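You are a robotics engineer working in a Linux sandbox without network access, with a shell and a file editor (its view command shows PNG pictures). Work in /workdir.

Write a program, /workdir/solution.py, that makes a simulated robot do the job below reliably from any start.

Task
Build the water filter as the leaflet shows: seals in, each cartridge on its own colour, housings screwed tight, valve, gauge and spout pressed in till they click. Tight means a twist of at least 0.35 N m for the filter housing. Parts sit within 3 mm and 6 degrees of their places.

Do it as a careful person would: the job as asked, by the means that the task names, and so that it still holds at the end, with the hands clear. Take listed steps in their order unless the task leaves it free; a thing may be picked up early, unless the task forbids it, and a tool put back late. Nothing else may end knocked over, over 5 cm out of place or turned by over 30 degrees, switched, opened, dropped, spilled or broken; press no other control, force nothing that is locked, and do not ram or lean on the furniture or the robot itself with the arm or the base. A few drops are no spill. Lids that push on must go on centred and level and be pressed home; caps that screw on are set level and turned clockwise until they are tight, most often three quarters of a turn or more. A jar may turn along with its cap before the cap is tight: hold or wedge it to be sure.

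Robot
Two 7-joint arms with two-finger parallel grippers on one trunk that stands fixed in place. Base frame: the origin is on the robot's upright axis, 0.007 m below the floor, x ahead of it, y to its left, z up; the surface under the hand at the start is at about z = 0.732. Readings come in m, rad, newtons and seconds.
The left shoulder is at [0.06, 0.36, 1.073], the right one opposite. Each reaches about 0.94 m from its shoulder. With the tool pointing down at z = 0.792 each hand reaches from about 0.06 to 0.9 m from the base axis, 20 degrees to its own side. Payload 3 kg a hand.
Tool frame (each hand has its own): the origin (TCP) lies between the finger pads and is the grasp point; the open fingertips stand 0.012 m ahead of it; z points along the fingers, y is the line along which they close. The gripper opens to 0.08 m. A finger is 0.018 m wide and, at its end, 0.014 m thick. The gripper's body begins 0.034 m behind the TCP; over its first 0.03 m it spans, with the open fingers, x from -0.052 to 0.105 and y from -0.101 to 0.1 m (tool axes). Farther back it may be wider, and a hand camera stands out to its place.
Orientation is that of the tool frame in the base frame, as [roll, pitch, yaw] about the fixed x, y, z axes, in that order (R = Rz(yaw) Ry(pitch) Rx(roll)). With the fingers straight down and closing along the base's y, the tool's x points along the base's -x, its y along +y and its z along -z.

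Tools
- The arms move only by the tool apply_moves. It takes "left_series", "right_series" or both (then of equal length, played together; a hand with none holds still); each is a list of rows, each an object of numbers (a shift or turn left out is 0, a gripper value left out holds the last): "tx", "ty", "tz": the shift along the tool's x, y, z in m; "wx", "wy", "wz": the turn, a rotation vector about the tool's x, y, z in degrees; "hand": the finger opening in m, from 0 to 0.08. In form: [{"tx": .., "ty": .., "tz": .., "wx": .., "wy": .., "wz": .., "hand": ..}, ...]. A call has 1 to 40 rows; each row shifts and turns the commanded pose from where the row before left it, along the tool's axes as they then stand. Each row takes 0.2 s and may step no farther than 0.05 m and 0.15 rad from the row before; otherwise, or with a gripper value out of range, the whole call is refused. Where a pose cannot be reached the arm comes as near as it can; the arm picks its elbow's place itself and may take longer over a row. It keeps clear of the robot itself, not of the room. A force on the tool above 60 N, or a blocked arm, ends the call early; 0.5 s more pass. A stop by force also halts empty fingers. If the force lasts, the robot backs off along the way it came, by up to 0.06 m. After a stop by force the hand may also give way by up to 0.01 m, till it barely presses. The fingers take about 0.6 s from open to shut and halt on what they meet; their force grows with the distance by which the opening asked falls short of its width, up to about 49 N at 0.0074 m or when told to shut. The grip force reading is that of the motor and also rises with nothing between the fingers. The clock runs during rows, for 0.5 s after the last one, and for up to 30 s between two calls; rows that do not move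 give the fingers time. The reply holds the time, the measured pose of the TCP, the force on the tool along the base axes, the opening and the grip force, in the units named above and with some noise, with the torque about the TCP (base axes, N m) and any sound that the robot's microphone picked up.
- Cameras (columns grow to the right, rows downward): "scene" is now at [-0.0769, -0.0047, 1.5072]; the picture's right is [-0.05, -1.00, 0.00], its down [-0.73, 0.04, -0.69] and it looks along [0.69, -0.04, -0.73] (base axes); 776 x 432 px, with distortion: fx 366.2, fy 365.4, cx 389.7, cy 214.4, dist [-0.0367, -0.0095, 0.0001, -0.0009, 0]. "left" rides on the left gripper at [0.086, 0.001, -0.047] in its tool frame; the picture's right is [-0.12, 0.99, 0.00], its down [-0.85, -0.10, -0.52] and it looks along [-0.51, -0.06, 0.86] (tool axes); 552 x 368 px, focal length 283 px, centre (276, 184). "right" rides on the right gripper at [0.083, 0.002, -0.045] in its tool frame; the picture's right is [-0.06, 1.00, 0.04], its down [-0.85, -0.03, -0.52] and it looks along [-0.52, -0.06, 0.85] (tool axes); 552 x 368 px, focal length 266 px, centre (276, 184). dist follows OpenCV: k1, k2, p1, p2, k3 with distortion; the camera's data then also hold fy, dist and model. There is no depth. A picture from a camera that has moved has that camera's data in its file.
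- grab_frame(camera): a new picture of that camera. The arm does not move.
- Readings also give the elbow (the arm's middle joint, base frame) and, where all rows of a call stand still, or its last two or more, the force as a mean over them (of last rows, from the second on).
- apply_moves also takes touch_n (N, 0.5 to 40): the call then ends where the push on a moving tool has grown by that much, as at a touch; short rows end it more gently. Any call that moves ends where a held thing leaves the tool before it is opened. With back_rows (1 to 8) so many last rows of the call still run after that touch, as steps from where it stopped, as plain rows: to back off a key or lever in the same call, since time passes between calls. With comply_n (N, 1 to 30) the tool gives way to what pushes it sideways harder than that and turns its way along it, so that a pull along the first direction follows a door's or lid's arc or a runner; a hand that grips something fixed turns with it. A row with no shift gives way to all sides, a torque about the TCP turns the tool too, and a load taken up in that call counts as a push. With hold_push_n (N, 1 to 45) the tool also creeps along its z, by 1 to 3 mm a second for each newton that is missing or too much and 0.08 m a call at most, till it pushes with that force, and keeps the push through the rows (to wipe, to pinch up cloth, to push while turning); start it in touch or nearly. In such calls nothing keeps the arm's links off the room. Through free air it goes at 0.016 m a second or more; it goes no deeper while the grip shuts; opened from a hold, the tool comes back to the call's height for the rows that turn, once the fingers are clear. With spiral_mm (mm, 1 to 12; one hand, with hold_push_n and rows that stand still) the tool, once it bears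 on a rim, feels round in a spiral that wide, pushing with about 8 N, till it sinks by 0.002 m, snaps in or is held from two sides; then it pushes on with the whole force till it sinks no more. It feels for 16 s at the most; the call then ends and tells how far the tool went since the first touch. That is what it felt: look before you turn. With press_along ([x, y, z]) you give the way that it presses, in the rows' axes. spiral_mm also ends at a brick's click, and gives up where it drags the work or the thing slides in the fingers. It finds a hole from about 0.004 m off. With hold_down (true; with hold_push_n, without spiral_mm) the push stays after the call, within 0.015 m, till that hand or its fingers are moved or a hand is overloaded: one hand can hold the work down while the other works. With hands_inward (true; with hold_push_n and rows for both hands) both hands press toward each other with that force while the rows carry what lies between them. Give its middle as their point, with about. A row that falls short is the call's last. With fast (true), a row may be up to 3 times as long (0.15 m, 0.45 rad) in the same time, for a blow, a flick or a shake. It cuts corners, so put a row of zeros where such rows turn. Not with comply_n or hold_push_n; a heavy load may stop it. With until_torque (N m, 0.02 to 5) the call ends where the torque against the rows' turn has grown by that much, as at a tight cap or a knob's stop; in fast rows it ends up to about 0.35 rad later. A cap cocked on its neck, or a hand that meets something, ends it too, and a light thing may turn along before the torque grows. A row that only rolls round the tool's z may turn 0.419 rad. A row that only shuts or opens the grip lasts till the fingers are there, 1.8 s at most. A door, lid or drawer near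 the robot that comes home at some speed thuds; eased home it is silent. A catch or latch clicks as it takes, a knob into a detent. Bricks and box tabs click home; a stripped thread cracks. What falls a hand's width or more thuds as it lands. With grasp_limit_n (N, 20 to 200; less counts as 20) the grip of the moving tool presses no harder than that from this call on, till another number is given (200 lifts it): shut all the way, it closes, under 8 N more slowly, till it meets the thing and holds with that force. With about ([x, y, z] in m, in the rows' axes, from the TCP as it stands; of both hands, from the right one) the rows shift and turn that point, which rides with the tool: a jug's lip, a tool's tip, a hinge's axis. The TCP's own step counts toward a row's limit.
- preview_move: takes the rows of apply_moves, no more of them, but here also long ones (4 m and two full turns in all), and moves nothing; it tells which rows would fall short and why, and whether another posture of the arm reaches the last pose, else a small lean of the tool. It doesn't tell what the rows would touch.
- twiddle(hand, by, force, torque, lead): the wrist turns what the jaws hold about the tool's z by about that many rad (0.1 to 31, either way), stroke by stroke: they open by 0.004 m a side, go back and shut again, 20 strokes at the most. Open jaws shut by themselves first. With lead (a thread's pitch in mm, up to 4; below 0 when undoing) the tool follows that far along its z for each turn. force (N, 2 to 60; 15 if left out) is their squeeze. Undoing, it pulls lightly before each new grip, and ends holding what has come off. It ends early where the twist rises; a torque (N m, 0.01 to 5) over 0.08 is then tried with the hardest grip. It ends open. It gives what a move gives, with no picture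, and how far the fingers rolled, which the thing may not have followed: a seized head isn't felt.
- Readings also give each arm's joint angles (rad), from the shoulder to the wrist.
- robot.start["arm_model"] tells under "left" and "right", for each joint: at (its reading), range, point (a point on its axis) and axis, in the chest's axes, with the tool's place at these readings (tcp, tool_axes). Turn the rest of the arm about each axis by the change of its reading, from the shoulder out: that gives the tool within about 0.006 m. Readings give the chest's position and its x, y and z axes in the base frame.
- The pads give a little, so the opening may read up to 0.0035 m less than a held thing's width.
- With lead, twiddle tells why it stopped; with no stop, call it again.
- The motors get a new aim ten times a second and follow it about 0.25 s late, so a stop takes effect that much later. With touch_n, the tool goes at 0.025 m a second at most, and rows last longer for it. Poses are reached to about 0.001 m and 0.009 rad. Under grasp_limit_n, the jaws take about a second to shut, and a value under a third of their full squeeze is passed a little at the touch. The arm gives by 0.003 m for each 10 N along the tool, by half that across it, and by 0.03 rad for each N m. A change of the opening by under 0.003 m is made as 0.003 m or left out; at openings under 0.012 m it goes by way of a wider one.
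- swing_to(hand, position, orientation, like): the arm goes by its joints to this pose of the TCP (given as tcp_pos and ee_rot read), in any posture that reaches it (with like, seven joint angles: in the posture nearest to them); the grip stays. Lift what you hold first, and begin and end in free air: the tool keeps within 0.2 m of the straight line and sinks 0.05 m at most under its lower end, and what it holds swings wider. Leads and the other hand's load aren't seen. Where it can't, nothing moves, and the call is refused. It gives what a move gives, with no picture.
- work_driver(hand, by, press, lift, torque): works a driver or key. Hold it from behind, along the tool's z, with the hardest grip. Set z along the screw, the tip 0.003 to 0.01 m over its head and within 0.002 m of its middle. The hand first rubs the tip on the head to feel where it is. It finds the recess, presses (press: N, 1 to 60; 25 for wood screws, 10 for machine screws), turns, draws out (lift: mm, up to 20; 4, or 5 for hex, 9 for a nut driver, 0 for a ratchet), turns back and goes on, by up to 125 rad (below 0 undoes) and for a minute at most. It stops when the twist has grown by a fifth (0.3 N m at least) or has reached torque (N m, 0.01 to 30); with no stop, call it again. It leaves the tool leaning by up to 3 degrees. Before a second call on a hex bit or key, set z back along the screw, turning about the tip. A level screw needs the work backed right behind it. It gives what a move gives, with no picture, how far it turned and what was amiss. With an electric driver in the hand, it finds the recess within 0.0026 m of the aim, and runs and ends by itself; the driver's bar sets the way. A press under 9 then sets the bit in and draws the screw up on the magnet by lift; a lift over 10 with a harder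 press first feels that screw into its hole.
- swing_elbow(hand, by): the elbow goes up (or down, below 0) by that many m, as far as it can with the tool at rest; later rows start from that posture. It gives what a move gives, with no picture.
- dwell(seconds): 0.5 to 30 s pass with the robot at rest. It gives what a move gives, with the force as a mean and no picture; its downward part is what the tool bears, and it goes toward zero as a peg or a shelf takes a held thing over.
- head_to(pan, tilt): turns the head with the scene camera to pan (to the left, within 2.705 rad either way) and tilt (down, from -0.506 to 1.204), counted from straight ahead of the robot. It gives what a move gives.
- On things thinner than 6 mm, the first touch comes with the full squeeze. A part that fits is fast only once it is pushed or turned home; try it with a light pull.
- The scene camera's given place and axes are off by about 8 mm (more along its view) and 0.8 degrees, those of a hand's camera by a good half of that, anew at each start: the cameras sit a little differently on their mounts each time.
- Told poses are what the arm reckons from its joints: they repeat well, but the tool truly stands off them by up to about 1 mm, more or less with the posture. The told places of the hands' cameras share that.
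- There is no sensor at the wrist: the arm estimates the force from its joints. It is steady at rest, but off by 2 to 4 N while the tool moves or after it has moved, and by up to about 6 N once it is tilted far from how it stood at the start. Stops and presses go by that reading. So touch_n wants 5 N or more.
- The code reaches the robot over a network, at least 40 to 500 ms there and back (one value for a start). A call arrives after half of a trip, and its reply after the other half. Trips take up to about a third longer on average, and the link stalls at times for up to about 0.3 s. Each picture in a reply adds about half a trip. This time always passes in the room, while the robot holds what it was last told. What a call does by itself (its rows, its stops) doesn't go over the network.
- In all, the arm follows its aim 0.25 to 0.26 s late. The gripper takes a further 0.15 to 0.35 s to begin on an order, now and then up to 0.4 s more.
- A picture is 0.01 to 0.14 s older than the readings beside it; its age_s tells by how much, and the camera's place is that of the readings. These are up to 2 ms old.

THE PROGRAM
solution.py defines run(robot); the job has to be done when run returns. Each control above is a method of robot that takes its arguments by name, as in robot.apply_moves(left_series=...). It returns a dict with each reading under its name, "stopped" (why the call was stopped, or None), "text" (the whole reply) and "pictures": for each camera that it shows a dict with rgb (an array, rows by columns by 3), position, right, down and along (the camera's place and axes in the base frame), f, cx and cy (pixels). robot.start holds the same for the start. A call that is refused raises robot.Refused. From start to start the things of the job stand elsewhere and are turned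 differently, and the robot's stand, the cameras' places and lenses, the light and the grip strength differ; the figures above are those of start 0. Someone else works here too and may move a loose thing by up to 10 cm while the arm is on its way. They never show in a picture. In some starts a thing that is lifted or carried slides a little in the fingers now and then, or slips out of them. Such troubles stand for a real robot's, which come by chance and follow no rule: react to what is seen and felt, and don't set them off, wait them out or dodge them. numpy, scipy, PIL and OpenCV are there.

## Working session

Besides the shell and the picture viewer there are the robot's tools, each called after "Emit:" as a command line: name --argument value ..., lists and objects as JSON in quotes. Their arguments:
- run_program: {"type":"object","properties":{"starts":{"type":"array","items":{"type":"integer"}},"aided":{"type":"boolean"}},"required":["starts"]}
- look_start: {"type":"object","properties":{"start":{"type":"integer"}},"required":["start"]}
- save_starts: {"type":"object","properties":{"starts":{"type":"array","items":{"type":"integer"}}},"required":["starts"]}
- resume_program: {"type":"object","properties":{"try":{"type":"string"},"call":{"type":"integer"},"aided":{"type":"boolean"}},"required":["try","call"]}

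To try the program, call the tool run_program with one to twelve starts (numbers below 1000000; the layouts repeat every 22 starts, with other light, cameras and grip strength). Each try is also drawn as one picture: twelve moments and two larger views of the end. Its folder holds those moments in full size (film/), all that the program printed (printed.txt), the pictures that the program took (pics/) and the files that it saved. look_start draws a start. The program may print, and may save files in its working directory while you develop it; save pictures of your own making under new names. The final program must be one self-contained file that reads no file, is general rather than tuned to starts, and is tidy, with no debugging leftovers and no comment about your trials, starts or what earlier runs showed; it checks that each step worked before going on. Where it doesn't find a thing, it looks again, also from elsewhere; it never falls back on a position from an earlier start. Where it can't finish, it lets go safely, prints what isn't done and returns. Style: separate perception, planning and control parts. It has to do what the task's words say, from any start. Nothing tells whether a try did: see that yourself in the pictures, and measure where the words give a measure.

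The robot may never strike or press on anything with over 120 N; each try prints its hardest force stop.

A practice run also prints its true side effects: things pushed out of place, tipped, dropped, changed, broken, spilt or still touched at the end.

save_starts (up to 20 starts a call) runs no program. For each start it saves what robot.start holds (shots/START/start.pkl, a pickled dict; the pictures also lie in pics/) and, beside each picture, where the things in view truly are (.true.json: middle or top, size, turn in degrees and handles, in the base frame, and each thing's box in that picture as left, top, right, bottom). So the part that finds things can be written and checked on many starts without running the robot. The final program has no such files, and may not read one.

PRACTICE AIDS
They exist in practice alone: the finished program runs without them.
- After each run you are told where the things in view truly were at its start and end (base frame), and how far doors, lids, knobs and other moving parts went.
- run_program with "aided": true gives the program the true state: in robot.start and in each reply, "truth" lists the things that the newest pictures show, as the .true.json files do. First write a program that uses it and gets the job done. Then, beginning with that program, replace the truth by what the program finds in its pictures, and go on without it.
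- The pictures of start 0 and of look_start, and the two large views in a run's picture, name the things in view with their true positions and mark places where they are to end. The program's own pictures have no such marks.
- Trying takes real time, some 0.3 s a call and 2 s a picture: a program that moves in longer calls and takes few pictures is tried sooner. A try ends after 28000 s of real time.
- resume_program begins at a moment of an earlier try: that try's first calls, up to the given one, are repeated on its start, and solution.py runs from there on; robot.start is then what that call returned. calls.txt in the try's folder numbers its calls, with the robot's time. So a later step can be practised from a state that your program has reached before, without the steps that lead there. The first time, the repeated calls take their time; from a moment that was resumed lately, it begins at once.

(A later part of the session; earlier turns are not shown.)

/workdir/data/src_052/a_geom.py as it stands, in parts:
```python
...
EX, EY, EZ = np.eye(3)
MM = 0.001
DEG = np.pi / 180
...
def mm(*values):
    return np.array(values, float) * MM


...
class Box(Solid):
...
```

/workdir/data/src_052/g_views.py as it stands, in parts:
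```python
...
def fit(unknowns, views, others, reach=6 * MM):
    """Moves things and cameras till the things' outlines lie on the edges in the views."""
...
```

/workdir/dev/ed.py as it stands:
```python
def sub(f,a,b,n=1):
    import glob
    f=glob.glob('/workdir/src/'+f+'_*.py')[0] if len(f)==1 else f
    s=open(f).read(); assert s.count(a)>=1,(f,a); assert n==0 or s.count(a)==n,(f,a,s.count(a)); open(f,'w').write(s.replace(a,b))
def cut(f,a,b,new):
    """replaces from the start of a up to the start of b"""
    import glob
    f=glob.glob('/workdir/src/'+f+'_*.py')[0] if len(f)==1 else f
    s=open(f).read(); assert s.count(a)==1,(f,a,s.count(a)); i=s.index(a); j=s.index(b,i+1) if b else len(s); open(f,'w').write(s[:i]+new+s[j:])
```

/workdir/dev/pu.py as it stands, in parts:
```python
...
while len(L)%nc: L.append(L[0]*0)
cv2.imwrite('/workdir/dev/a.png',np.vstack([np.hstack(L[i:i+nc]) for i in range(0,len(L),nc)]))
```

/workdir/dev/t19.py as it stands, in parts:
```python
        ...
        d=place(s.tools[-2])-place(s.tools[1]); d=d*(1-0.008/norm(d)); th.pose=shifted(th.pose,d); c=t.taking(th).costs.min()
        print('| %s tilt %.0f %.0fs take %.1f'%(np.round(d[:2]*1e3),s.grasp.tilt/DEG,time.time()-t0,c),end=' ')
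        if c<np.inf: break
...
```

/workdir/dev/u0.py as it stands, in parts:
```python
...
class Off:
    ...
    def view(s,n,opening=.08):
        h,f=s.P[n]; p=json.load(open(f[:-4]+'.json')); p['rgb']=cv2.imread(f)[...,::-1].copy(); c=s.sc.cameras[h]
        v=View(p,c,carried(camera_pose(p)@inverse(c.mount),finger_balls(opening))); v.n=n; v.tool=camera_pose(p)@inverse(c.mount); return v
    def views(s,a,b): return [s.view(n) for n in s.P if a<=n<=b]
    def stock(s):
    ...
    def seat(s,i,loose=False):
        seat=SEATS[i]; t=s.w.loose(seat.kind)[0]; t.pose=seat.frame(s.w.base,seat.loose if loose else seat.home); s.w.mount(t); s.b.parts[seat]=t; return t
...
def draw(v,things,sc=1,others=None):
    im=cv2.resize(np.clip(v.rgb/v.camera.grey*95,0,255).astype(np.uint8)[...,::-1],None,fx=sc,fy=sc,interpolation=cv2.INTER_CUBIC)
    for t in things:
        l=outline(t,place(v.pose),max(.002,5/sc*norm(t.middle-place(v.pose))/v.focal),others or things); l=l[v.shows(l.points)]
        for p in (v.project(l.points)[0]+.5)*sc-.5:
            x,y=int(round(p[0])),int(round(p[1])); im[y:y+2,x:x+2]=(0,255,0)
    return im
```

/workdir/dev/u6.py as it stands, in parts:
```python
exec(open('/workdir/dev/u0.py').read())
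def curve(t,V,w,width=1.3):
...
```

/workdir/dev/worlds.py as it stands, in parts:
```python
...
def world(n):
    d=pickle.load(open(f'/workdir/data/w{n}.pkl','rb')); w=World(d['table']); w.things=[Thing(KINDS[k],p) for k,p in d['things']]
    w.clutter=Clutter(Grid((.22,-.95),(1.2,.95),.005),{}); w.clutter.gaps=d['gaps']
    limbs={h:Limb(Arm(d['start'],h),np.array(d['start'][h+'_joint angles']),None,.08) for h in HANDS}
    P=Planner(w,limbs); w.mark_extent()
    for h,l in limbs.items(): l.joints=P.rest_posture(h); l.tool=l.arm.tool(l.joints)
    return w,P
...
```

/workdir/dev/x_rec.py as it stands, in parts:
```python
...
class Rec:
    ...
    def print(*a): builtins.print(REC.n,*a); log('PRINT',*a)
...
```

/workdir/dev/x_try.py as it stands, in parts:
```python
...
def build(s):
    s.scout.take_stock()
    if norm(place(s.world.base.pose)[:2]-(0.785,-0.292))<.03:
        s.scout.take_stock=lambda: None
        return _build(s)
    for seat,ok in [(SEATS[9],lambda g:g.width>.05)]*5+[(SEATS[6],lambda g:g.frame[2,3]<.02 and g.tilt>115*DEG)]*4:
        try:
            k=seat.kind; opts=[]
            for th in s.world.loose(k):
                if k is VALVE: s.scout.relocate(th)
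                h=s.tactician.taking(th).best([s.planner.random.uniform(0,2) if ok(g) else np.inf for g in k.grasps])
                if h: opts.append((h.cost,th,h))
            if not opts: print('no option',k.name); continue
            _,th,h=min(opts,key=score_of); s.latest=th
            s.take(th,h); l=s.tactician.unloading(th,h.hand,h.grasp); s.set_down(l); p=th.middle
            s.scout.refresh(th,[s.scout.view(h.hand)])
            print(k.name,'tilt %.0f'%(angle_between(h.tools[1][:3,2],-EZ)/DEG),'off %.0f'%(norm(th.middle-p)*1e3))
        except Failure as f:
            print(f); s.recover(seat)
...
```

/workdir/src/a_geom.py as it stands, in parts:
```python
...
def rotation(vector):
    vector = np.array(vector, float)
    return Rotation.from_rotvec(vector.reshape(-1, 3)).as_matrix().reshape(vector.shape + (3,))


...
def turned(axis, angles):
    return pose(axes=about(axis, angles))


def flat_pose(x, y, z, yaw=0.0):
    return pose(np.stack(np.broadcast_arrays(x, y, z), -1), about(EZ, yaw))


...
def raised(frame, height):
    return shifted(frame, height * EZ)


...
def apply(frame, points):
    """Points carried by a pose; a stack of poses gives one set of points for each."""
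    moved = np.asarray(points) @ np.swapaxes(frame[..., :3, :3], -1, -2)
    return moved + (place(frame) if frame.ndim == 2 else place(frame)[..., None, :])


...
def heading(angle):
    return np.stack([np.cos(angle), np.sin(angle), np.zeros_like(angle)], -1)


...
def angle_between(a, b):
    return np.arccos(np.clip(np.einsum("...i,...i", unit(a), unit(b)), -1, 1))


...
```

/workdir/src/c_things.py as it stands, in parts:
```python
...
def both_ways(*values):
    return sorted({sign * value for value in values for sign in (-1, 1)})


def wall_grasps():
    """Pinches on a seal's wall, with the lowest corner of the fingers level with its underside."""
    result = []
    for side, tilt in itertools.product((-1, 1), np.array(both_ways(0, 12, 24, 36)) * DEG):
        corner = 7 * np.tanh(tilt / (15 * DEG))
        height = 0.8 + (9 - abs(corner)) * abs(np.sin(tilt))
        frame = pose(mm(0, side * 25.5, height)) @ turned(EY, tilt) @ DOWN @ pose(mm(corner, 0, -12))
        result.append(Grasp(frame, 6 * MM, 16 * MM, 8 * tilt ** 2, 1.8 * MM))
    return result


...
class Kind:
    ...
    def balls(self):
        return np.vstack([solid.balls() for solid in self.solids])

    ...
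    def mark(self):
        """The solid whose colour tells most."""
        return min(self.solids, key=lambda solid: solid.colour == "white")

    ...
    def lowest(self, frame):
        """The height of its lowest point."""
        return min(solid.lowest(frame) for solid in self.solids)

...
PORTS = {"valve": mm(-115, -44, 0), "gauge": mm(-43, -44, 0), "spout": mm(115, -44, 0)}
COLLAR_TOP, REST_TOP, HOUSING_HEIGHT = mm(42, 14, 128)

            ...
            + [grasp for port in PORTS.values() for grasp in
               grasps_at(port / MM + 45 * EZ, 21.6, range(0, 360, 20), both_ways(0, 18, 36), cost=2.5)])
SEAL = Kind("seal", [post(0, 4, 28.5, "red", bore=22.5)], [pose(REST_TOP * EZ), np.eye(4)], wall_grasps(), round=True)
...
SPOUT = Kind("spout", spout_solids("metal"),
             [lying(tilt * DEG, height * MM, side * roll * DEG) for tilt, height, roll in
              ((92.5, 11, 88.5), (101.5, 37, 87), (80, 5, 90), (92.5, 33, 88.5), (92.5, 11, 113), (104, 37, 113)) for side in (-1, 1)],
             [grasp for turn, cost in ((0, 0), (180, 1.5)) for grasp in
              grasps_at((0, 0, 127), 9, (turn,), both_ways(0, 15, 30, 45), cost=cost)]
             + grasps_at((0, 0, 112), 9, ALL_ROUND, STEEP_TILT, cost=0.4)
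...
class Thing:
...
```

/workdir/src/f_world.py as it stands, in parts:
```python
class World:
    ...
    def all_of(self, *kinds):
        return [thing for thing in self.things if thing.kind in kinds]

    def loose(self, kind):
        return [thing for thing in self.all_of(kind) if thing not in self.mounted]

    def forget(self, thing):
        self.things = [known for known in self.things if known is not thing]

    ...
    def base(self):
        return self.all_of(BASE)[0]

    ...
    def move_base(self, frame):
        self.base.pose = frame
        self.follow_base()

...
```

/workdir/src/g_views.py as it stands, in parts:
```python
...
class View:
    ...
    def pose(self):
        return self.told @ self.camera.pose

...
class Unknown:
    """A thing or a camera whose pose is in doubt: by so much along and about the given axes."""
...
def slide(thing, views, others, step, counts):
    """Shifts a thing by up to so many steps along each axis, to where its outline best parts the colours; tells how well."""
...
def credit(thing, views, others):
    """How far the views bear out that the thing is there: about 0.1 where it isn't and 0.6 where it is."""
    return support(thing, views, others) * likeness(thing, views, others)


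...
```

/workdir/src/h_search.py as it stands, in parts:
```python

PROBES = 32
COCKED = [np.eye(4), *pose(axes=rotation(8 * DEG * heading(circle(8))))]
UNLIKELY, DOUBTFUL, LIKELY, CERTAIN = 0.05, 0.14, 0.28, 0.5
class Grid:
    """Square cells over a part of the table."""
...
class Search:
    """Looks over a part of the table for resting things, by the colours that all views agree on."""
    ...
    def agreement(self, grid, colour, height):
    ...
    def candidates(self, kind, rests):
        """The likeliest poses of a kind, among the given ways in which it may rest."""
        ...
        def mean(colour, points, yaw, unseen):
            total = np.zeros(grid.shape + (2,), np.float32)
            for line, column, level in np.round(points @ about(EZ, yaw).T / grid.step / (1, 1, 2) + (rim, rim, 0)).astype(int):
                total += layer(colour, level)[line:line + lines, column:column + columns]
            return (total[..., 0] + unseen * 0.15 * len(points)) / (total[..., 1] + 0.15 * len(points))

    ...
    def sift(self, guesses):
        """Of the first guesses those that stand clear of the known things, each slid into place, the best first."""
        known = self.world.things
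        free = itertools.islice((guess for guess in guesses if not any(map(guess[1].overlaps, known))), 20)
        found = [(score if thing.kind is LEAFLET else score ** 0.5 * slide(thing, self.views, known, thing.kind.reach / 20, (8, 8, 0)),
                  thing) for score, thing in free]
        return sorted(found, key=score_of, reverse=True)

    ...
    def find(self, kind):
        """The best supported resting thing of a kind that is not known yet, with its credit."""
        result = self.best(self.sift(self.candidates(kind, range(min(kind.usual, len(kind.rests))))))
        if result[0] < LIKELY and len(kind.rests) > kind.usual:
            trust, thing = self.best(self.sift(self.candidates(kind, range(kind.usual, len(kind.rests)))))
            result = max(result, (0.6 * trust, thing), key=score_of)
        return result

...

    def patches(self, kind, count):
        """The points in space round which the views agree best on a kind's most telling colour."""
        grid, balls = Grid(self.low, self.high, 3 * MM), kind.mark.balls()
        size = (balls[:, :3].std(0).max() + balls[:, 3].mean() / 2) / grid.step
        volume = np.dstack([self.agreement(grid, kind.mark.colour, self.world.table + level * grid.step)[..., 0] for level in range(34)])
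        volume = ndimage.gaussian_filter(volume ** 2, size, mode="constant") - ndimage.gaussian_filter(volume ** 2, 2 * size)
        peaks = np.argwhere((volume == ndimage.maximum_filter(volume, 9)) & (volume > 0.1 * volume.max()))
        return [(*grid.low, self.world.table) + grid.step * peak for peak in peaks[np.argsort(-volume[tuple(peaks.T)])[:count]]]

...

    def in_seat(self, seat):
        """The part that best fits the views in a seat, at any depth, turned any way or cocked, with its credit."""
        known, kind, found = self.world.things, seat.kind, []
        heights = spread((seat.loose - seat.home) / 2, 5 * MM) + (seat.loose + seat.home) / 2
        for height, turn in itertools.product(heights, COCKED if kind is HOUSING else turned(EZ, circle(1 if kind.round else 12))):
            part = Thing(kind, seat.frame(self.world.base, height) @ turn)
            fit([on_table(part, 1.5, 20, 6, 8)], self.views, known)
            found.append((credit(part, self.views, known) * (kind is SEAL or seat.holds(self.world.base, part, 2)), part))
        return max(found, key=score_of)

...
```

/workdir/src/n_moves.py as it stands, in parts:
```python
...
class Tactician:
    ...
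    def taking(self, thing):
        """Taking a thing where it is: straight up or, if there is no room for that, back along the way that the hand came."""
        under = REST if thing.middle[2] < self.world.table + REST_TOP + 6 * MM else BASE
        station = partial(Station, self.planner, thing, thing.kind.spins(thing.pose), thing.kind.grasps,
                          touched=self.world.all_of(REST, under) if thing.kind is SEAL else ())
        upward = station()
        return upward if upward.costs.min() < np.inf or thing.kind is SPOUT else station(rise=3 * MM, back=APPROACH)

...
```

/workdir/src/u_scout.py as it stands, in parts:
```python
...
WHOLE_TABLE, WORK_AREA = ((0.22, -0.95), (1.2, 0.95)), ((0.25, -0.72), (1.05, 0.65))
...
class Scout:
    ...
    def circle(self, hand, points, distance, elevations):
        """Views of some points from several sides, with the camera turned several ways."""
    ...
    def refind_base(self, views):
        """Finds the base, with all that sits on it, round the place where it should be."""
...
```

```bash
cd /workdir && cat > /tmp/e.py <<'EOF'
exec(open('/workdir/dev/ed.py').read())
cut('h','    def patches(self','    def in_seat','''    def volume(self, colour):
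        """How well the views agree on a colour in each cube of the space just over the table; and the place of the first cube."""
        grid = Grid(self.low, self.high, CUBE)
        layers = [self.agreement(grid, colour, self.world.table + level * CUBE)[..., 0] for level in range(34)]
        return np.dstack(layers) ** 2, np.array([*grid.low, self.world.table])

    def patches(self, kind, count):
        """The points in space round which the views agree best on a kind's most telling colour."""
        (volume, origin), balls = self.volume(kind.mark.colour), kind.mark.balls()
        size = (balls[:, :3].std(0).max() + balls[:, 3].mean() / 2) / CUBE
        volume = ndimage.gaussian_filter(volume, size, mode="constant") - ndimage.gaussian_filter(volume, 2 * size)
        peaks = np.argwhere((volume == ndimage.maximum_filter(volume, 9)) & (volume > 0.1 * volume.max()))
        return list(origin + CUBE * peaks[np.argsort(-volume[tuple(peaks.T)])[:count]])

    def settle(self, things):
        """Fits guesses that may lie any way, and gives the best with its credit."""
        known, found = self.world.things, [(0.0, None)]
        for thing in things:
            for share in (0.2, 0.1):
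                fit([Unknown(thing, 5, 20)], self.views, known, share * thing.kind.reach)
            lifted = Thing(thing.kind, raised(thing.pose, 3 * MM))
            if thing.kind.lowest(lifted.pose) > self.world.table and not any(map(lifted.overlaps, known)):
                found.append((credit(thing, self.views, known), thing))
        return max(found, key=score_of)

    def scattered(self, kind):
        """Guesses at a thing that lies any way round the patches of its colour, each slid into place, the best first."""
        turns, guesses = pose(axes=Rotation.random(200 if kind.round else 600, random_state=0).as_matrix()), []
        if len(kind.solids) == 1:
            turns = turns[turns[:, 2, 2] > 0]
        for point, turn in itertools.product(self.patches(kind, 2), turns):
            thing = Thing(kind, pose(point) @ turn @ pose(-kind.mark.balls()[:, :3].mean(0)))
            if -8 * MM < kind.lowest(thing.pose) - self.world.table < COLLAR_TOP + 8 * MM:
                guesses.append((slide(thing, self.views, self.world.things, kind.reach / 14, (2, 2, 2)), thing))
        return sorted(guesses, key=score_of, reverse=True)

    def rings(self, count=100000):
        """Guesses at a seal that lies any way: of random rings through red cubes, those that are reddest all round."""
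        (volume, origin), random = self.volume("red"), np.random.default_rng(0)
        cubes = random.choice(np.argwhere(volume >= 0.3 * volume.max()), count)
        leans = random.laplace(0, 0.3, (count, 3)) * (1, 1, 0)
        frames = pose(origin + CUBE * cubes, rotation(leans)) @ turned(EZ, random.uniform(-np.pi, np.pi, count)) @ pose(SEAL_RADIUS * EX)
        points = (apply(frames, SEAL_RADIUS * heading(circle(16))) - origin) / CUBE
        scores = np.sqrt(ndimage.map_coordinates(ndimage.maximum_filter(volume, 2), points.T, order=1)).mean(0)
        return [(scores[index], Thing(SEAL, frames[index])) for index in np.argsort(-scores)[:20]]

    def tumbled(self, kind):
        """The best supported thing of a kind in any pose, lying on or leaning against something, with its credit."""
        if kind is SPOUT:
            guesses = self.sift(self.candidates(kind, range(kind.usual, len(kind.rests))))
        else:
            guesses = self.rings() if kind is SEAL else self.scattered(kind)
        trust, best = self.settle(thing for _, thing in guesses[:20])
        shakes = pose(kind.middle, rotation(np.random.default_rng(0).normal(0, (0.15, 0.15, 0.6), (12, 3)))) @ pose(-kind.middle)
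        return max((trust, best), self.settle(Thing(kind, best.pose @ shake) for shake in shakes if best), key=score_of)

''')
sub('h','PROBES = 32\n','PROBES, CUBE = 32, 3 * MM\n')
sub('c','''        frame = pose(mm(0, side * 25.5, height)) @''','''        frame = pose((0, side * SEAL_RADIUS, height * MM)) @''')
sub('c','COLLAR_TOP, REST_TOP, HOUSING_HEIGHT = mm(42, 14, 128)','COLLAR_TOP, REST_TOP, HOUSING_HEIGHT, SEAL_RADIUS = mm(42, 14, 128, 25.5)')
sub('c','''both_ways(0, 18, 36), cost=2.5)])''','''both_ways(0, 18, 36), cost=2.5)],
            bulk=[Box(mm(-128, -57, -4), mm(128, 57, 8), "white")])''')
EOF
python /tmp/e.py; cat > dev/u5.py <<'EOF'
exec(open('/workdir/dev/u0.py').read())
import time
o=Off('054_start228'); o.stock(); w=o.w; sc=o.sc
def tell(tag,r,V):
    t=r[1]
    if t is None: return print(tag,None)
    w.things.append(t); c=o.b.tactician.taking(t).costs.min(); w.forget(t)
    print(tag,'%.2f'%r[0],t.middle*1e3-[0,0,w.table*1e3],'tilt %.0f'%(angle_between(t.pose[:3,2],EZ)/DEG),'take %.1f'%c); return t
print('-- one on another')
w.things=[t for t in w.things if t.kind is not SEAL]; V=[o.view(n,0 if o.P[n][0]=='right' else .08) for n in o.P if 80<=n<=112]; C=[o.view(n,0) for n in (115,117,119)]
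for i in range(3): w.things.append(tell('find',Search(V,w,*WORK_AREA).find(SEAL),V))
for t in w.loose(SEAL):
    w.forget(t); S=Search(C,w,t.middle-.11,t.middle+.11); tell('close find',S.find(SEAL),C); t0=time.time(); r=S.tumbled(SEAL); print('%.1fs'%(time.time()-t0)); tell('tumbled',r,C); w.things.append(r[1])
ims=[draw(v,w.all_of(SEAL),1,w.things) for v in C]; cv2.imwrite('dev/a.png',np.hstack(ims))
print('-- on the plate')
o.seat(0); o.seat(1); w.forget(w.loose(SEAL)[0])
V=o.views(298,326); w.move_base(flat_pose(.723,-.172,w.table,88*DEG)); sc.refind_base(V)
tell('find',Search(V,w,*WORK_AREA).find(SEAL),V); tell('tumbled',Search(V,w,w.base.middle-.25,w.base.middle+.25).tumbled(SEAL),V)
true=Thing(SEAL,pose((.773,-.156,w.table+.028))); print([(p-true.middle)*1e3 for p in Search(V,w,*WORK_AREA).patches(SEAL,3)])
for a,b in ((329,333),(336,341)):
    C=o.views(a,b); S=Search(C,w,true.middle-.11,true.middle+.11)
    tell('close find',S.find(SEAL),C); tell('tumbled',S.tumbled(SEAL),C)
EOF
OMP_NUM_THREADS=1 python dev/u5.py
```

```text
-- one on another
find 0.69 [ 617.999 -233.708   16.   ] tilt 0 take 0.0
find 0.69 [ 617.999 -233.708   16.   ] tilt 0 take 0.0
find 0.69 [ 617.999 -233.708   16.   ] tilt 0 take 0.0
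-- on the plateTraceback (most recent call last):
  File "/workdir/dev/u5.py", line 16, in <module>
    o.seat(0); o.seat(1); w.forget(w.loose(SEAL)[0])
    ~~~~~~^^^
  File "<string>", line 32, in seat
IndexError: list index out of range
```

View /workdir/dev/a.png

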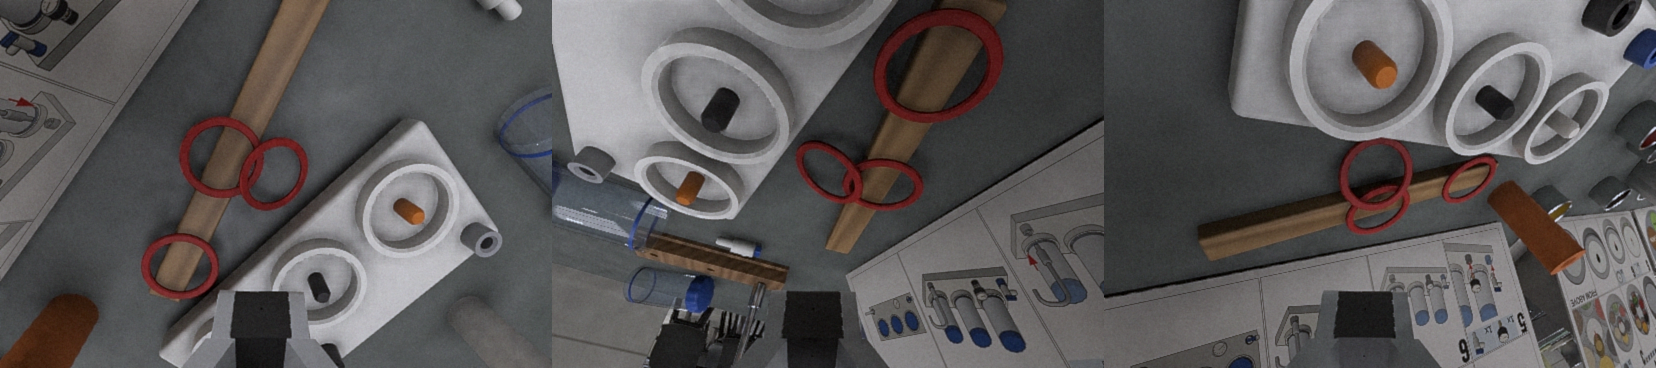

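```bash
cd /workdir && sed -i "s/^for i in range(3): w.things.append(tell('find',Search(V,w,\*WORK_AREA).find(SEAL),V))/for i in range(3): t=tell('find',Search(V,w,*WORK_AREA).find(SEAL),V); w.things.append(t)/" dev/u5.py && OMP_NUM_THREADS=1 python dev/u5.py
```

```text
-- one on another
find 0.69 [ 617.999 -233.708   16.   ] tilt 0 take 0.0
find 0.69 [ 584.352 -149.607   16.   ] tilt 0 take 0.1
find 0.33 [ 620.672 -133.448   16.   ] tilt 0 take 0.1
close find 0.62 [ 618.132 -233.384   16.   ] tilt 0 take 0.0
4.9s
tumbled 0.67 [ 618.078 -233.365   14.824] tilt 0 take 0.1
close find 0.62 [ 584.571 -149.219   16.   ] tilt 0 take 0.4
4.6s
tumbled 0.70 [ 584.557 -149.204   14.89 ] tilt 0 take 0.4
close find None
4.9s
tumbled 0.61 [ 620.045 -133.28    11.888] tilt 24 take 0.7
-- on the plate
find 0.03 [ 735.453 -456.115   16.   ] tilt 0 take inf
tumbled 0.60 [ 772.774 -155.307   28.071] tilt 0 take 0.1
[array([ -61., -318.,    3.])]
close find 0.03 [ 820.78  -142.544    2.   ] tilt 0 take 0.5
tumbled 0.73 [ 772.945 -155.154   28.442] tilt 1 take 0.1
close find 0.01 [ 810.15  -133.113    2.   ] tilt 0 take 0.7
tumbled 0.77 [ 772.639 -155.397   27.934] tilt 1 take 0.1
```

```bash
cd /workdir && ls src dev | head -120 && wc -l src/*.py
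```

```text
dev:
__pycache__
a.png
b.png
b1.py
b1.sh
b2.py
b3.py
b4.py
b5.py
b6.py
b7.py
build.py
c0.py
c1.py
c2.py
c3.py
c4.py
c5.py
c6.py
c7.py
cams0.pkl
ed.py
fake.py
hooks.py
kin0.py
l0.py
layouts.py
lg.py
lint.py
load.py
m0.png
m1.png
m2.png
m2.py
m3.png
m_base.py
m_hand.py
m_parts.py
meas.py
mont.py
o.txt
o1.txt
o2.txt
p1.py
p2.py
p3.py
p4.py
pp.py
probe.py
pu.py
q1.py
q2.py
q3.py
q4.py
q5.py
q6.py
replay.py
show.py
show_survey.py
snap.py
st11.pkl
st18.pkl
st18b.pkl
state.py
survey.pkl
t1.py
t10.py
t11.py
t12.py
t13.py
t14.py
t15.py
t16.py
t17.py
t18.py
t19.py
t2.py
t20.py
t21.py
t22.py
t23.py
t24.py
t25.py
t26.py
t5.py
t6.py
t7.py
t8.py
t9.py
t_ik.py
t_k.py
t_route.py
t_s.py
u0.py
u1.py
u2.py
u3.py
u4.py
u5.py
u6.py
u7.py
u8.py
vis.py
worlds.py
x_dither.py
x_drop.py
x_force.py
x_keep.py
x_rec.py
x_short.py
x_survey.py
x_try.py
x_twist.py
xlib.py

src:
__pycache__
a_geom.py
b_models.py
   332 src/a_geom.py
   127 src/b_models.py
   300 src/c_things.py
    83 src/f_world.py
   403 src/g_views.py
   251 src/h_search.py
   246 src/m_planning.py
   276 src/n_moves.py
   162 src/t_rig.py
   366 src/u_scout.py
   395 src/v_skills.py
  2941 total
```

```bash
cd /workdir && cat src/v_skills.py
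```

```text
PRESS_GRASP = replace(FINGERTIPS, frame=raised(FINGERTIPS.frame, 4 * MM))
CAP_GRASPS = [grasp for grasp in HOUSING.grasps if grasp.tilt < DEG]
# With a pad flat on the end of its outlet, the valve cannot roll between the fingers.
SQUARE_GRASPS = [replace(grasp, cost=grasp.cost + 2 * (abs(grasp.frame[0, 1]) < 0.99)) for grasp in VALVE.grasps]
STROKE, FREE_TURN = 4.3, 11.0
SNUG, TIGHT = 0.45, 0.7
HOVER = 3 * MM
TAPS = MM * np.vstack([1.7 * heading(circle(6)), 3.2 * heading(circle(10))])
TRIALS = 8


class Handler:
    """Takes, moves and leaves things."""

    def __init__(self, robot):
        self.rig, self.world = Rig(robot), World(NOMINAL_TABLE)
        self.planner = Planner(self.world, self.rig.limbs)
        self.tactician, self.mover = Tactician(self.planner), Mover(self.rig, self.planner)
        self.scout = Scout(self.rig, self.tactician, self.mover)

    def come_to(self, thing, hold, opening):
        """Brings the open hand before a thing and looks at it; gives the hold's poses for where it truly is."""
        self.rig.grip(hold.hand, opening)
        self.mover.go(hold.hand, hold.joints[0], hold.tools[0], hold.joints)
        expected = thing.pose
        self.scout.refresh(thing, [self.scout.view(hold.hand)])
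        return thing.pose @ inverse(expected) @ hold.tools

    def close_on(self, thing, hold, tool):
        rig, hand = self.rig, hold.hand
        rig.limbs[hand].grasp = hold.grasp
        if rig.line(hand, *(backed(tool, distance) for distance in mm(40, 6, 4, 2, 0)), touch_n=FEEL):
            rig.feel(hand, tool, step=2 * MM)
        if gap(rig.limbs[hand].tool, tool)[0] > 4 * MM:
            raise Failure(f"the fingers met something on their way to the {thing.kind.name}")
        if not -4 * MM < rig.grip(hand, 0) - hold.grasp.width < 3 * MM:
            raise Failure(f"the {thing.kind.name} is not properly between the fingers")

    def let_go(self, hand):
        limb = self.rig.limbs[hand]
        limb.load = None
        if limb.opening > EMPTY:
            self.rig.grip(hand, max(limb.grasp.release, limb.opening + 6 * MM))
        limb.grasp = None
        self.rig.line(hand, backed(limb.tool, APPROACH))

    def take(self, thing, hold):
        tools = self.come_to(thing, hold, hold.grasp.opening)
        self.close_on(thing, hold, raised(tools[1], -hold.grasp.sink))
        self.rig.limbs[hold.hand].load = thing
        if self.rig.line(hold.hand, tools[2], step=0.015):
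            raise Failure(f"the {thing.kind.name} did not come along")

    def set_down(self, hold):
        self.mover.go(hold.hand, hold.joints[2], hold.tools[2], hold.joints)
        self.rig.feel(hold.hand, raised(hold.tools[1], 8 * MM), BUMP)
        self.rig.feel(hold.hand, raised(hold.tools[1], -1 * MM), step=2 * MM)
        self.let_go(hold.hand)

    def free_hands(self):
        """Lets go of what is gripped where it stands, and sets down what is carried."""
        for hand, limb in self.rig.limbs.items():
            if limb.load:
                height = limb.load.kind.lowest(limb.load.pose) - self.world.table
                self.rig.line(hand, raised(limb.tool, np.clip(0.15 - height, 0, 0.11)), step=0.02)
                hold = self.tactician.unloading(limb.load, hand, limb.grasp)
                if hold:
                    self.set_down(hold)
                else:
                    self.rig.feel(hand, raised(limb.tool, -height - 0.11), step=2 * MM)
            if limb.grasp:
                self.let_go(hand)

    def shove(self, thing):
        """Pushes a thing that the fingers cannot get round into the open, if there is a way."""
        rig, hold = self.rig, self.tactician.shove(thing)
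        if hold:
            rig.grip(hold.hand, 0)
            self.mover.go(hold.hand, hold.joints[0], hold.tools[0], hold.joints)
            if not rig.feel(hold.hand, hold.tools[1]):
                rig.feel(hold.hand, hold.tools[-2])
            rig.line(hold.hand, backed(rig.limbs[hold.hand].tool, APPROACH))

    def draw_base(self, handle, hold):
        """Moves the base by a handle, with its weight taken off the table."""
        base, limb = self.world.base, self.rig.limbs[hold.hand]
        tools = self.come_to(base, hold, hold.grasp.release)
        self.close_on(handle, hold, tools[1])
        start = limb.tool
        self.rig.line(hold.hand, *raised(tools[1:-1], (4 if handle is base else 9) * MM), tools[-2], step=8 * MM)
        end = limb.tool @ inverse(start) @ base.pose
        self.world.move_base(flat_pose(*place(end)[:2], self.world.table, bearing(end[:3, 0])))
        self.let_go(hold.hand)
        self.scout.refind_base(self.scout.circle_base())


class Builder(Handler):
    """Puts the filter together."""

    def __init__(self, robot):
        super().__init__(robot)
        self.parts, self.done, self.screwed, self.clicked = {}, [], set(), set()
        self.latest, self.loosened = None, False

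    def choose(self, seat, reluctance):
        """A loose part for a seat, the hold to take it in, and the hold to set it down in if it has to be taken anew.

        Where the tall spout keeps the hands from another fitting, it is stood loosely in its port ahead of time.
        """
        loose = self.world.loose(seat.kind)
        if seat.kind is HOUSING:
            loose.sort(key=lambda thing: -self.tactician.taking(thing).costs.min())
        loose.sort(key=lambda thing: seat.distance(self.world.base, thing) > 0.06)
        for thing in loose:
            self.latest = thing
            if seat.kind in FITTINGS and not self.scout.relocate(thing):
                raise Failure(f"the {seat.name} is not where it was")
            hold, detour = self.tactician.pick(thing, seat, reluctance)
            if hold:
                return thing, hold, detour
        if loose and seat.kind in (VALVE, GAUGE) and SPOUT_PORT not in self.parts:
            self.set_in(self.fetch(SPOUT_PORT), SPOUT_PORT)
            return self.choose(seat, reluctance)
        if loose:
            self.shove(self.latest)
        raise Failure(f"no {seat.kind.name} can be {'taken as it lies' if loose else 'seen'}")

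    def fetch(self, seat):
        """Gets a part into a hand that can set it into the seat, and gives that hand."""
        for detours in range(4):
            thing, hold, detour = self.choose(seat, DETOUR * detours)
            self.take(thing, hold)
            if not detour:
                return hold.hand
            self.set_down(detour)
        raise Failure(f"the {seat.kind.name} cannot be got into a useful hold")

    def bring_over(self, hand, seat):
        """Carries a part over its seat; gives its turn about the seat's axis, and the watcher if the other hand can watch."""
        limb = self.rig.limbs[hand]
        for _ in range(3):
            hold = self.tactician.seating(limb.load, seat, [limb.grasp]).best(only(hand))
            if not hold:
                break
            spin = inverse(seat.frame(self.world.base, seat.loose)) @ hold.frame
            self.mover.go(hand, hold.joints[2], hold.tools[2], hold.joints)
            watcher = self.scout.watch(hold, seat)
            self.scout.measure_load(hand, watcher)
            shift, turn = gap(hold.grasp.frame, limb.grasp.frame)
            if shift < 5 * MM and turn < 8 * DEG:
                return spin, watcher
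        raise Failure(f"the {seat.kind.name} has slid too far in the fingers")

    def line_up(self, hand, seat, spin, watcher):
        """Brings a part's foot straight over the mouth of its seat. A seal, being limp, may hang as it does."""
        limb, base, start = self.rig.limbs[hand], self.world.base, self.world.base.pose
        for _ in range(4):
            spin = pose(axes=(inverse(base.pose) @ limb.load.pose)[:3, :3]) if seat.kind is SEAL else spin
            heights = (max(self.height(limb.load), seat.mouth + 5 * MM), seat.mouth + 5 * MM)
            aims = [self.rig.aim_for(hand, seat.frame(base, height) @ spin @ limb.grasp.frame) for height in heights]
            if self.rig.line(hand, *aims, touch_n=BUMP) and self.rig.feel(hand, aims[1], BUMP):
                raise Failure(f"the {seat.kind.name} met something on its way down")
            self.scout.measure_load(hand, watcher)
            if gap(start, base.pose)[0] > 10 * MM:
                raise Failure(f"the base moves away under the {seat.kind.name}")
            miss = inverse(seat.frame(base, heights[1]) @ spin) @ limb.load.pose
            if norm(miss[:2, 3]) < 1 * MM and (seat.kind is SEAL or angle_between(miss[:3, 2], EZ) < 2 * DEG):
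                break

    def height(self, part):
        return part.pose[2, 3] - self.world.base.pose[2, 3]

    def finger_room(self, hand):
        """How far a hand may sink before its fingers come close to the collars."""
        limb = self.rig.limbs[hand]
        balls = carried(limb.tool, finger_balls(limb.opening))
        return (balls[:, 2] - balls[:, 3]).min() - self.world.table - COLLAR_TOP - 2 * MM

    def lower_into(self, hand, seat, gently):
        """Lowers a part into its seat, feeling for the hole if need be: in a spiral, or gently by taps that cannot press it home."""
        rig, part, above = self.rig, self.rig.limbs[hand].load, self.rig.aims[hand]
        drop = max(seat.loose + (HOVER if seat.kind in FITTINGS else -8 * MM) - self.height(part), -self.finger_room(hand))
        rig.feel(hand, raised(above, drop), step=1.5 * MM)
        for aim in shifted(above, TAPS) if gently else ():
            if self.height(part) > seat.inside:
                rig.line(hand, raised(rig.aims[hand], aim[2, 3] - rig.aims[hand][2, 3]), aim)
                rig.feel(hand, raised(aim, drop), step=1.5 * MM)
        if self.height(part) > seat.inside and not gently:
            rig.feel_for_hole(hand, 3 * MM)

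    def set_in(self, hand, seat):
        """Sets the part that a hand holds loosely into its seat. A fitting must not click while it faces the wrong way."""
        rig, part = self.rig, self.rig.limbs[hand].load
        spin, watcher = self.bring_over(hand, seat)
        astray = seat.kind in FITTINGS and (seat.kind.round or spin[0, 0] < 0.999)
        along_pads = unit(np.cross(EZ, (spin @ rig.limbs[hand].grasp.frame)[:3, 1]))
        for index, offset in enumerate(mm(0, 0, 2.5, -2.5, 5, -5)):
            self.line_up(hand, seat, shifted(spin, offset * along_pads), watcher)
            above = rig.aims[hand]
            self.lower_into(hand, seat, gently=astray and index == 0)
            if self.height(part) < seat.inside and norm(place(rig.limbs[hand].tool - above)[:2]) < 4.5 * MM:
                self.parts[seat] = part
                rig.limbs[hand].load = None
                self.world.mount(part)
                return self.let_go(hand)
            rig.line(hand, above)
            self.scout.measure_load(hand, watcher)
        raise Failure(f"the {seat.name} does not go in")

    def put_home(self, part, seat, height):
        part.pose = seat.frame(self.world.base, height) @ turned(EZ, -self.twist(part))
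        self.world.mount(part)

    def twist(self, part):
        """The turn that would bring a part in line with the base."""
        return turn_home(part.kind, angle_about(EZ, self.world.base.pose[:3, 0], part.pose[:3, 0]))

    def check_seated(self, part, seat):
        self.put_home(part, seat, seat.home)
        self.scout.inspect(part, seat)
        if self.height(part) - seat.home > 3.5 * MM:
            raise Failure(f"the {seat.name} sits too high")
        if seat.kind in FITTINGS and abs(self.twist(part)) > 6 * DEG:
            raise Failure(f"the {seat.name} faces the wrong way")
        self.put_home(part, seat, seat.home)

    def centre_seal(self, hand, above):
        """Closes the fingers to a seal's width just over its collar, which pushes it off the rim."""
        self.rig.line(hand, above)
        self.rig.grip(hand, 76 * MM)
        self.rig.line(hand, raised(above, -1 * MM - self.finger_room(hand)), step=3 * MM)
        self.rig.grip(hand, 58 * MM)
        self.rig.grip(hand, 64 * MM)
        self.rig.line(hand, above)
        self.rig.grip(hand, PRESS_GRASP.opening)

    def press_seal(self, seal, seat):
        """Pushes a seal down with both fingertips, crosswise by turns, till they have met the floor twice running."""
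        top, floored = seat.mouth + 3 * MM, 0
        self.put_home(seal, seat, top)
        hold, _ = self.tactician.stroke(seal, np.pi / 2, [PRESS_GRASP])
        tools = self.come_to(self.world.base, hold, PRESS_GRASP.opening)[1:-1]
        limb = self.rig.limbs[hold.hand]
        for way, force in zip([tools[:1]] + [tools, tools[::-1]] * 3, (25, 25, 32, 36, 36, 36, 36)):
            self.rig.line(hold.hand, *way)
            bottom = raised(way[-1], seat.home - top)
            self.rig.press(hold.hand, bottom, force)
            short = limb.tool[2, 3] - bottom[2, 3]
            floored = floored + 1 if short < 2 * MM else 0
            if floored == 2:
                break
            if short > 8 * MM:
                self.centre_seal(hold.hand, way[-1])
        self.rig.line(hold.hand, way[-1], backed(way[-1], APPROACH))
        if floored < 2:
            raise Failure("the seal does not go down")

    def tighten(self, hand, seat, room, eyes):
        """Turns a gripped housing on slowly, bearing down on it so that the base stays put.

        It is tight once the twist has stopped it twice running, or once the base turns along even so.
        Tells whether that came about within the room that the wrist has.
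        """
        snug = False
        while room > 0.1:
            self.rig.bear_down(hand, 18)
            angle, step, torque = (0.2, 0.025, TIGHT) if snug else (0.6, 0.05, SNUG)
            rolled, stopped = self.rig.roll(hand, min(room, angle), step, until_torque=torque)
            if self.scout.base_turn(eyes, seat, rolled) > 4 * DEG or stopped and snug:
                return True
            room, snug = room - max(rolled, step), stopped
        return False

    def screw(self, housing, seat):
        """Turns a housing down its thread, stroke by stroke, till it is tight."""
        rig, lean = self.rig, housing.pose[:3, 2] * (1, 1, 0)
        self.put_home(housing, seat, np.clip(self.height(housing), seat.home, seat.loose))
        hold, stroke = self.tactician.stroke(housing, -STROKE, CAP_GRASPS)
        hand, stroke = hold.hand, -stroke
        start = self.come_to(self.world.base, hold, hold.grasp.release)[1]
        eyes = [hand, other(hand)] if self.scout.watch(hold, seat) else [hand]
        if norm(lean) > 4.5 * DEG:
            self.close_on(housing, hold, shifted(start, HOUSING_HEIGHT * lean))
            rig.line(hand, raised(start, 5 * MM), start, step=3 * MM)
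        else:
            self.close_on(housing, hold, start)
        free = FREE_TURN * (seat not in self.screwed)
        self.screwed.add(seat)
        for _ in range(int(2 * FREE_TURN / stroke) + 2):
            if free > 0.1:
                rig.bear_down(hand, 6)
                rolled, stopped = rig.roll(hand, free / np.ceil(free / stroke), until_torque=TIGHT)
                free = 0.0 if stopped else free - rolled
            elif self.tighten(hand, seat, stroke, eyes):
                return self.let_go(hand)
            rig.grip(hand, hold.grasp.release)
            level = max(rig.limbs[hand].tool[2, 3], (seat.frame(self.world.base, seat.home) @ hold.grasp.frame)[2, 3])
            rolled = (angle_about(-EZ, start[:3, 0], rig.aims[hand][:3, 0]) + 1) % (2 * np.pi) - 1
            rig.line(hand, raised(start, level - start[2, 3]) @ turned(EZ, rolled))
            rig.roll(hand, -rolled)
            rig.grip(hand, 0)
        raise Failure("the housing does not come tight")

    def press_fitting(self, part, seat):
        """Turns a fitting in its port, stroke by stroke and a little lifted, till it faces as in the leaflet, and presses it home."""
        self.put_home(part, seat, seat.loose)
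        for _ in range(12):
            self.scout.inspect(part, seat)
            self.put_home(part, seat, seat.loose)
            twist = self.twist(part)
            aligned = abs(twist) < 8 * DEG
            hold, angle = self.tactician.stroke(part, twist, SQUARE_GRASPS if aligned and part.kind is VALVE else part.kind.grasps)
            tools = self.come_to(self.world.base, hold, hold.grasp.release)
            self.close_on(part, hold, tools[1])
            self.rig.line(hold.hand, *raised(tools[1:-1], HOVER + 1 * MM), raised(tools[-2], HOVER / 2), step=1.5 * MM)
            part.pose = part.pose @ turned(EZ, angle)
            self.world.mount(part)
            if aligned and angle == twist:
                self.rig.press_till_click(hold.hand)
                if not self.rig.clicks:
                    raise Failure(f"the {seat.name} did not click")
                self.clicked.add(seat)
                return self.let_go(hold.hand)
            self.let_go(hold.hand)
        raise Failure(f"the {seat.name} cannot be turned the right way")

    def make_reachable(self, seat):
        """Moves the base where the work is hard to reach: by a collar or a port at first, later by the middle housing."""
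        kinds = FITTINGS if seat.kind in FITTINGS else (HOUSING,)
        seats = [ahead for ahead in SEATS if ahead.kind in kinds and ahead not in self.done]
        handle = self.parts[HANDLE] if HANDLE in self.done else self.world.base
        hold = self.tactician.drag(handle, seats)
        if hold:
            self.loosened = HANDLE in self.done
            self.draw_base(handle, hold)
        if self.loosened and self.tactician.overreach(self.world.base.pose[None], [HANDLE])[0] < 3:
            self.screw(self.parts[HANDLE], HANDLE)
            self.loosened = False

    def fill(self, seat):
        self.make_reachable(seat)
        if seat not in self.parts:
            self.set_in(self.fetch(seat), seat)
        part = self.parts[seat]
        if seat.kind is SEAL:
            self.press_seal(part, seat)
        elif seat.kind is HOUSING:
            self.screw(part, seat)
        elif seat.kind in FITTINGS and seat not in self.clicked:
            self.press_fitting(part, seat)
        self.check_seated(part, seat)

    def recover(self, seat):
        self.free_hands()
        self.world.mounted.pop(self.parts.pop(seat, None), None)
        part = self.scout.review((self.latest or self.world.base).middle, seat)
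        if part:
            self.parts[seat] = part
            self.world.mount(part)

    def attempt(self, seat):
        self.rig.clicks, self.planner.mishaps = 0, []
        for trial in range(TRIALS):
            try:
                if trial:
                    self.recover(seat)
                return self.fill(seat)
            except Failure as failure:
                print(f"{seat.name}: {failure}")
                self.planner.mishaps += [limb.tool for limb in self.rig.limbs.values()]
        raise Failure(f"the {seat.name} could not be fitted")

    def build(self):
        self.scout.take_stock()
        for seat in SEATS:
            self.attempt(seat)
            self.done.append(seat)

    def withdraw(self):
        self.free_hands()
        for hand in HANDS * 2:
            self.mover.park(hand)


def run(robot):
    builder = Builder(robot)
    for step in (builder.build, builder.withdraw):
        try:
            step()
        except Failure as failure:
            print(f"Stopped: {failure}.")
    undone = [seat.name for seat in SEATS if seat not in builder.done]
    print(f"Not done: {', '.join(undone)}." if undone else "The water filter is built.")
```

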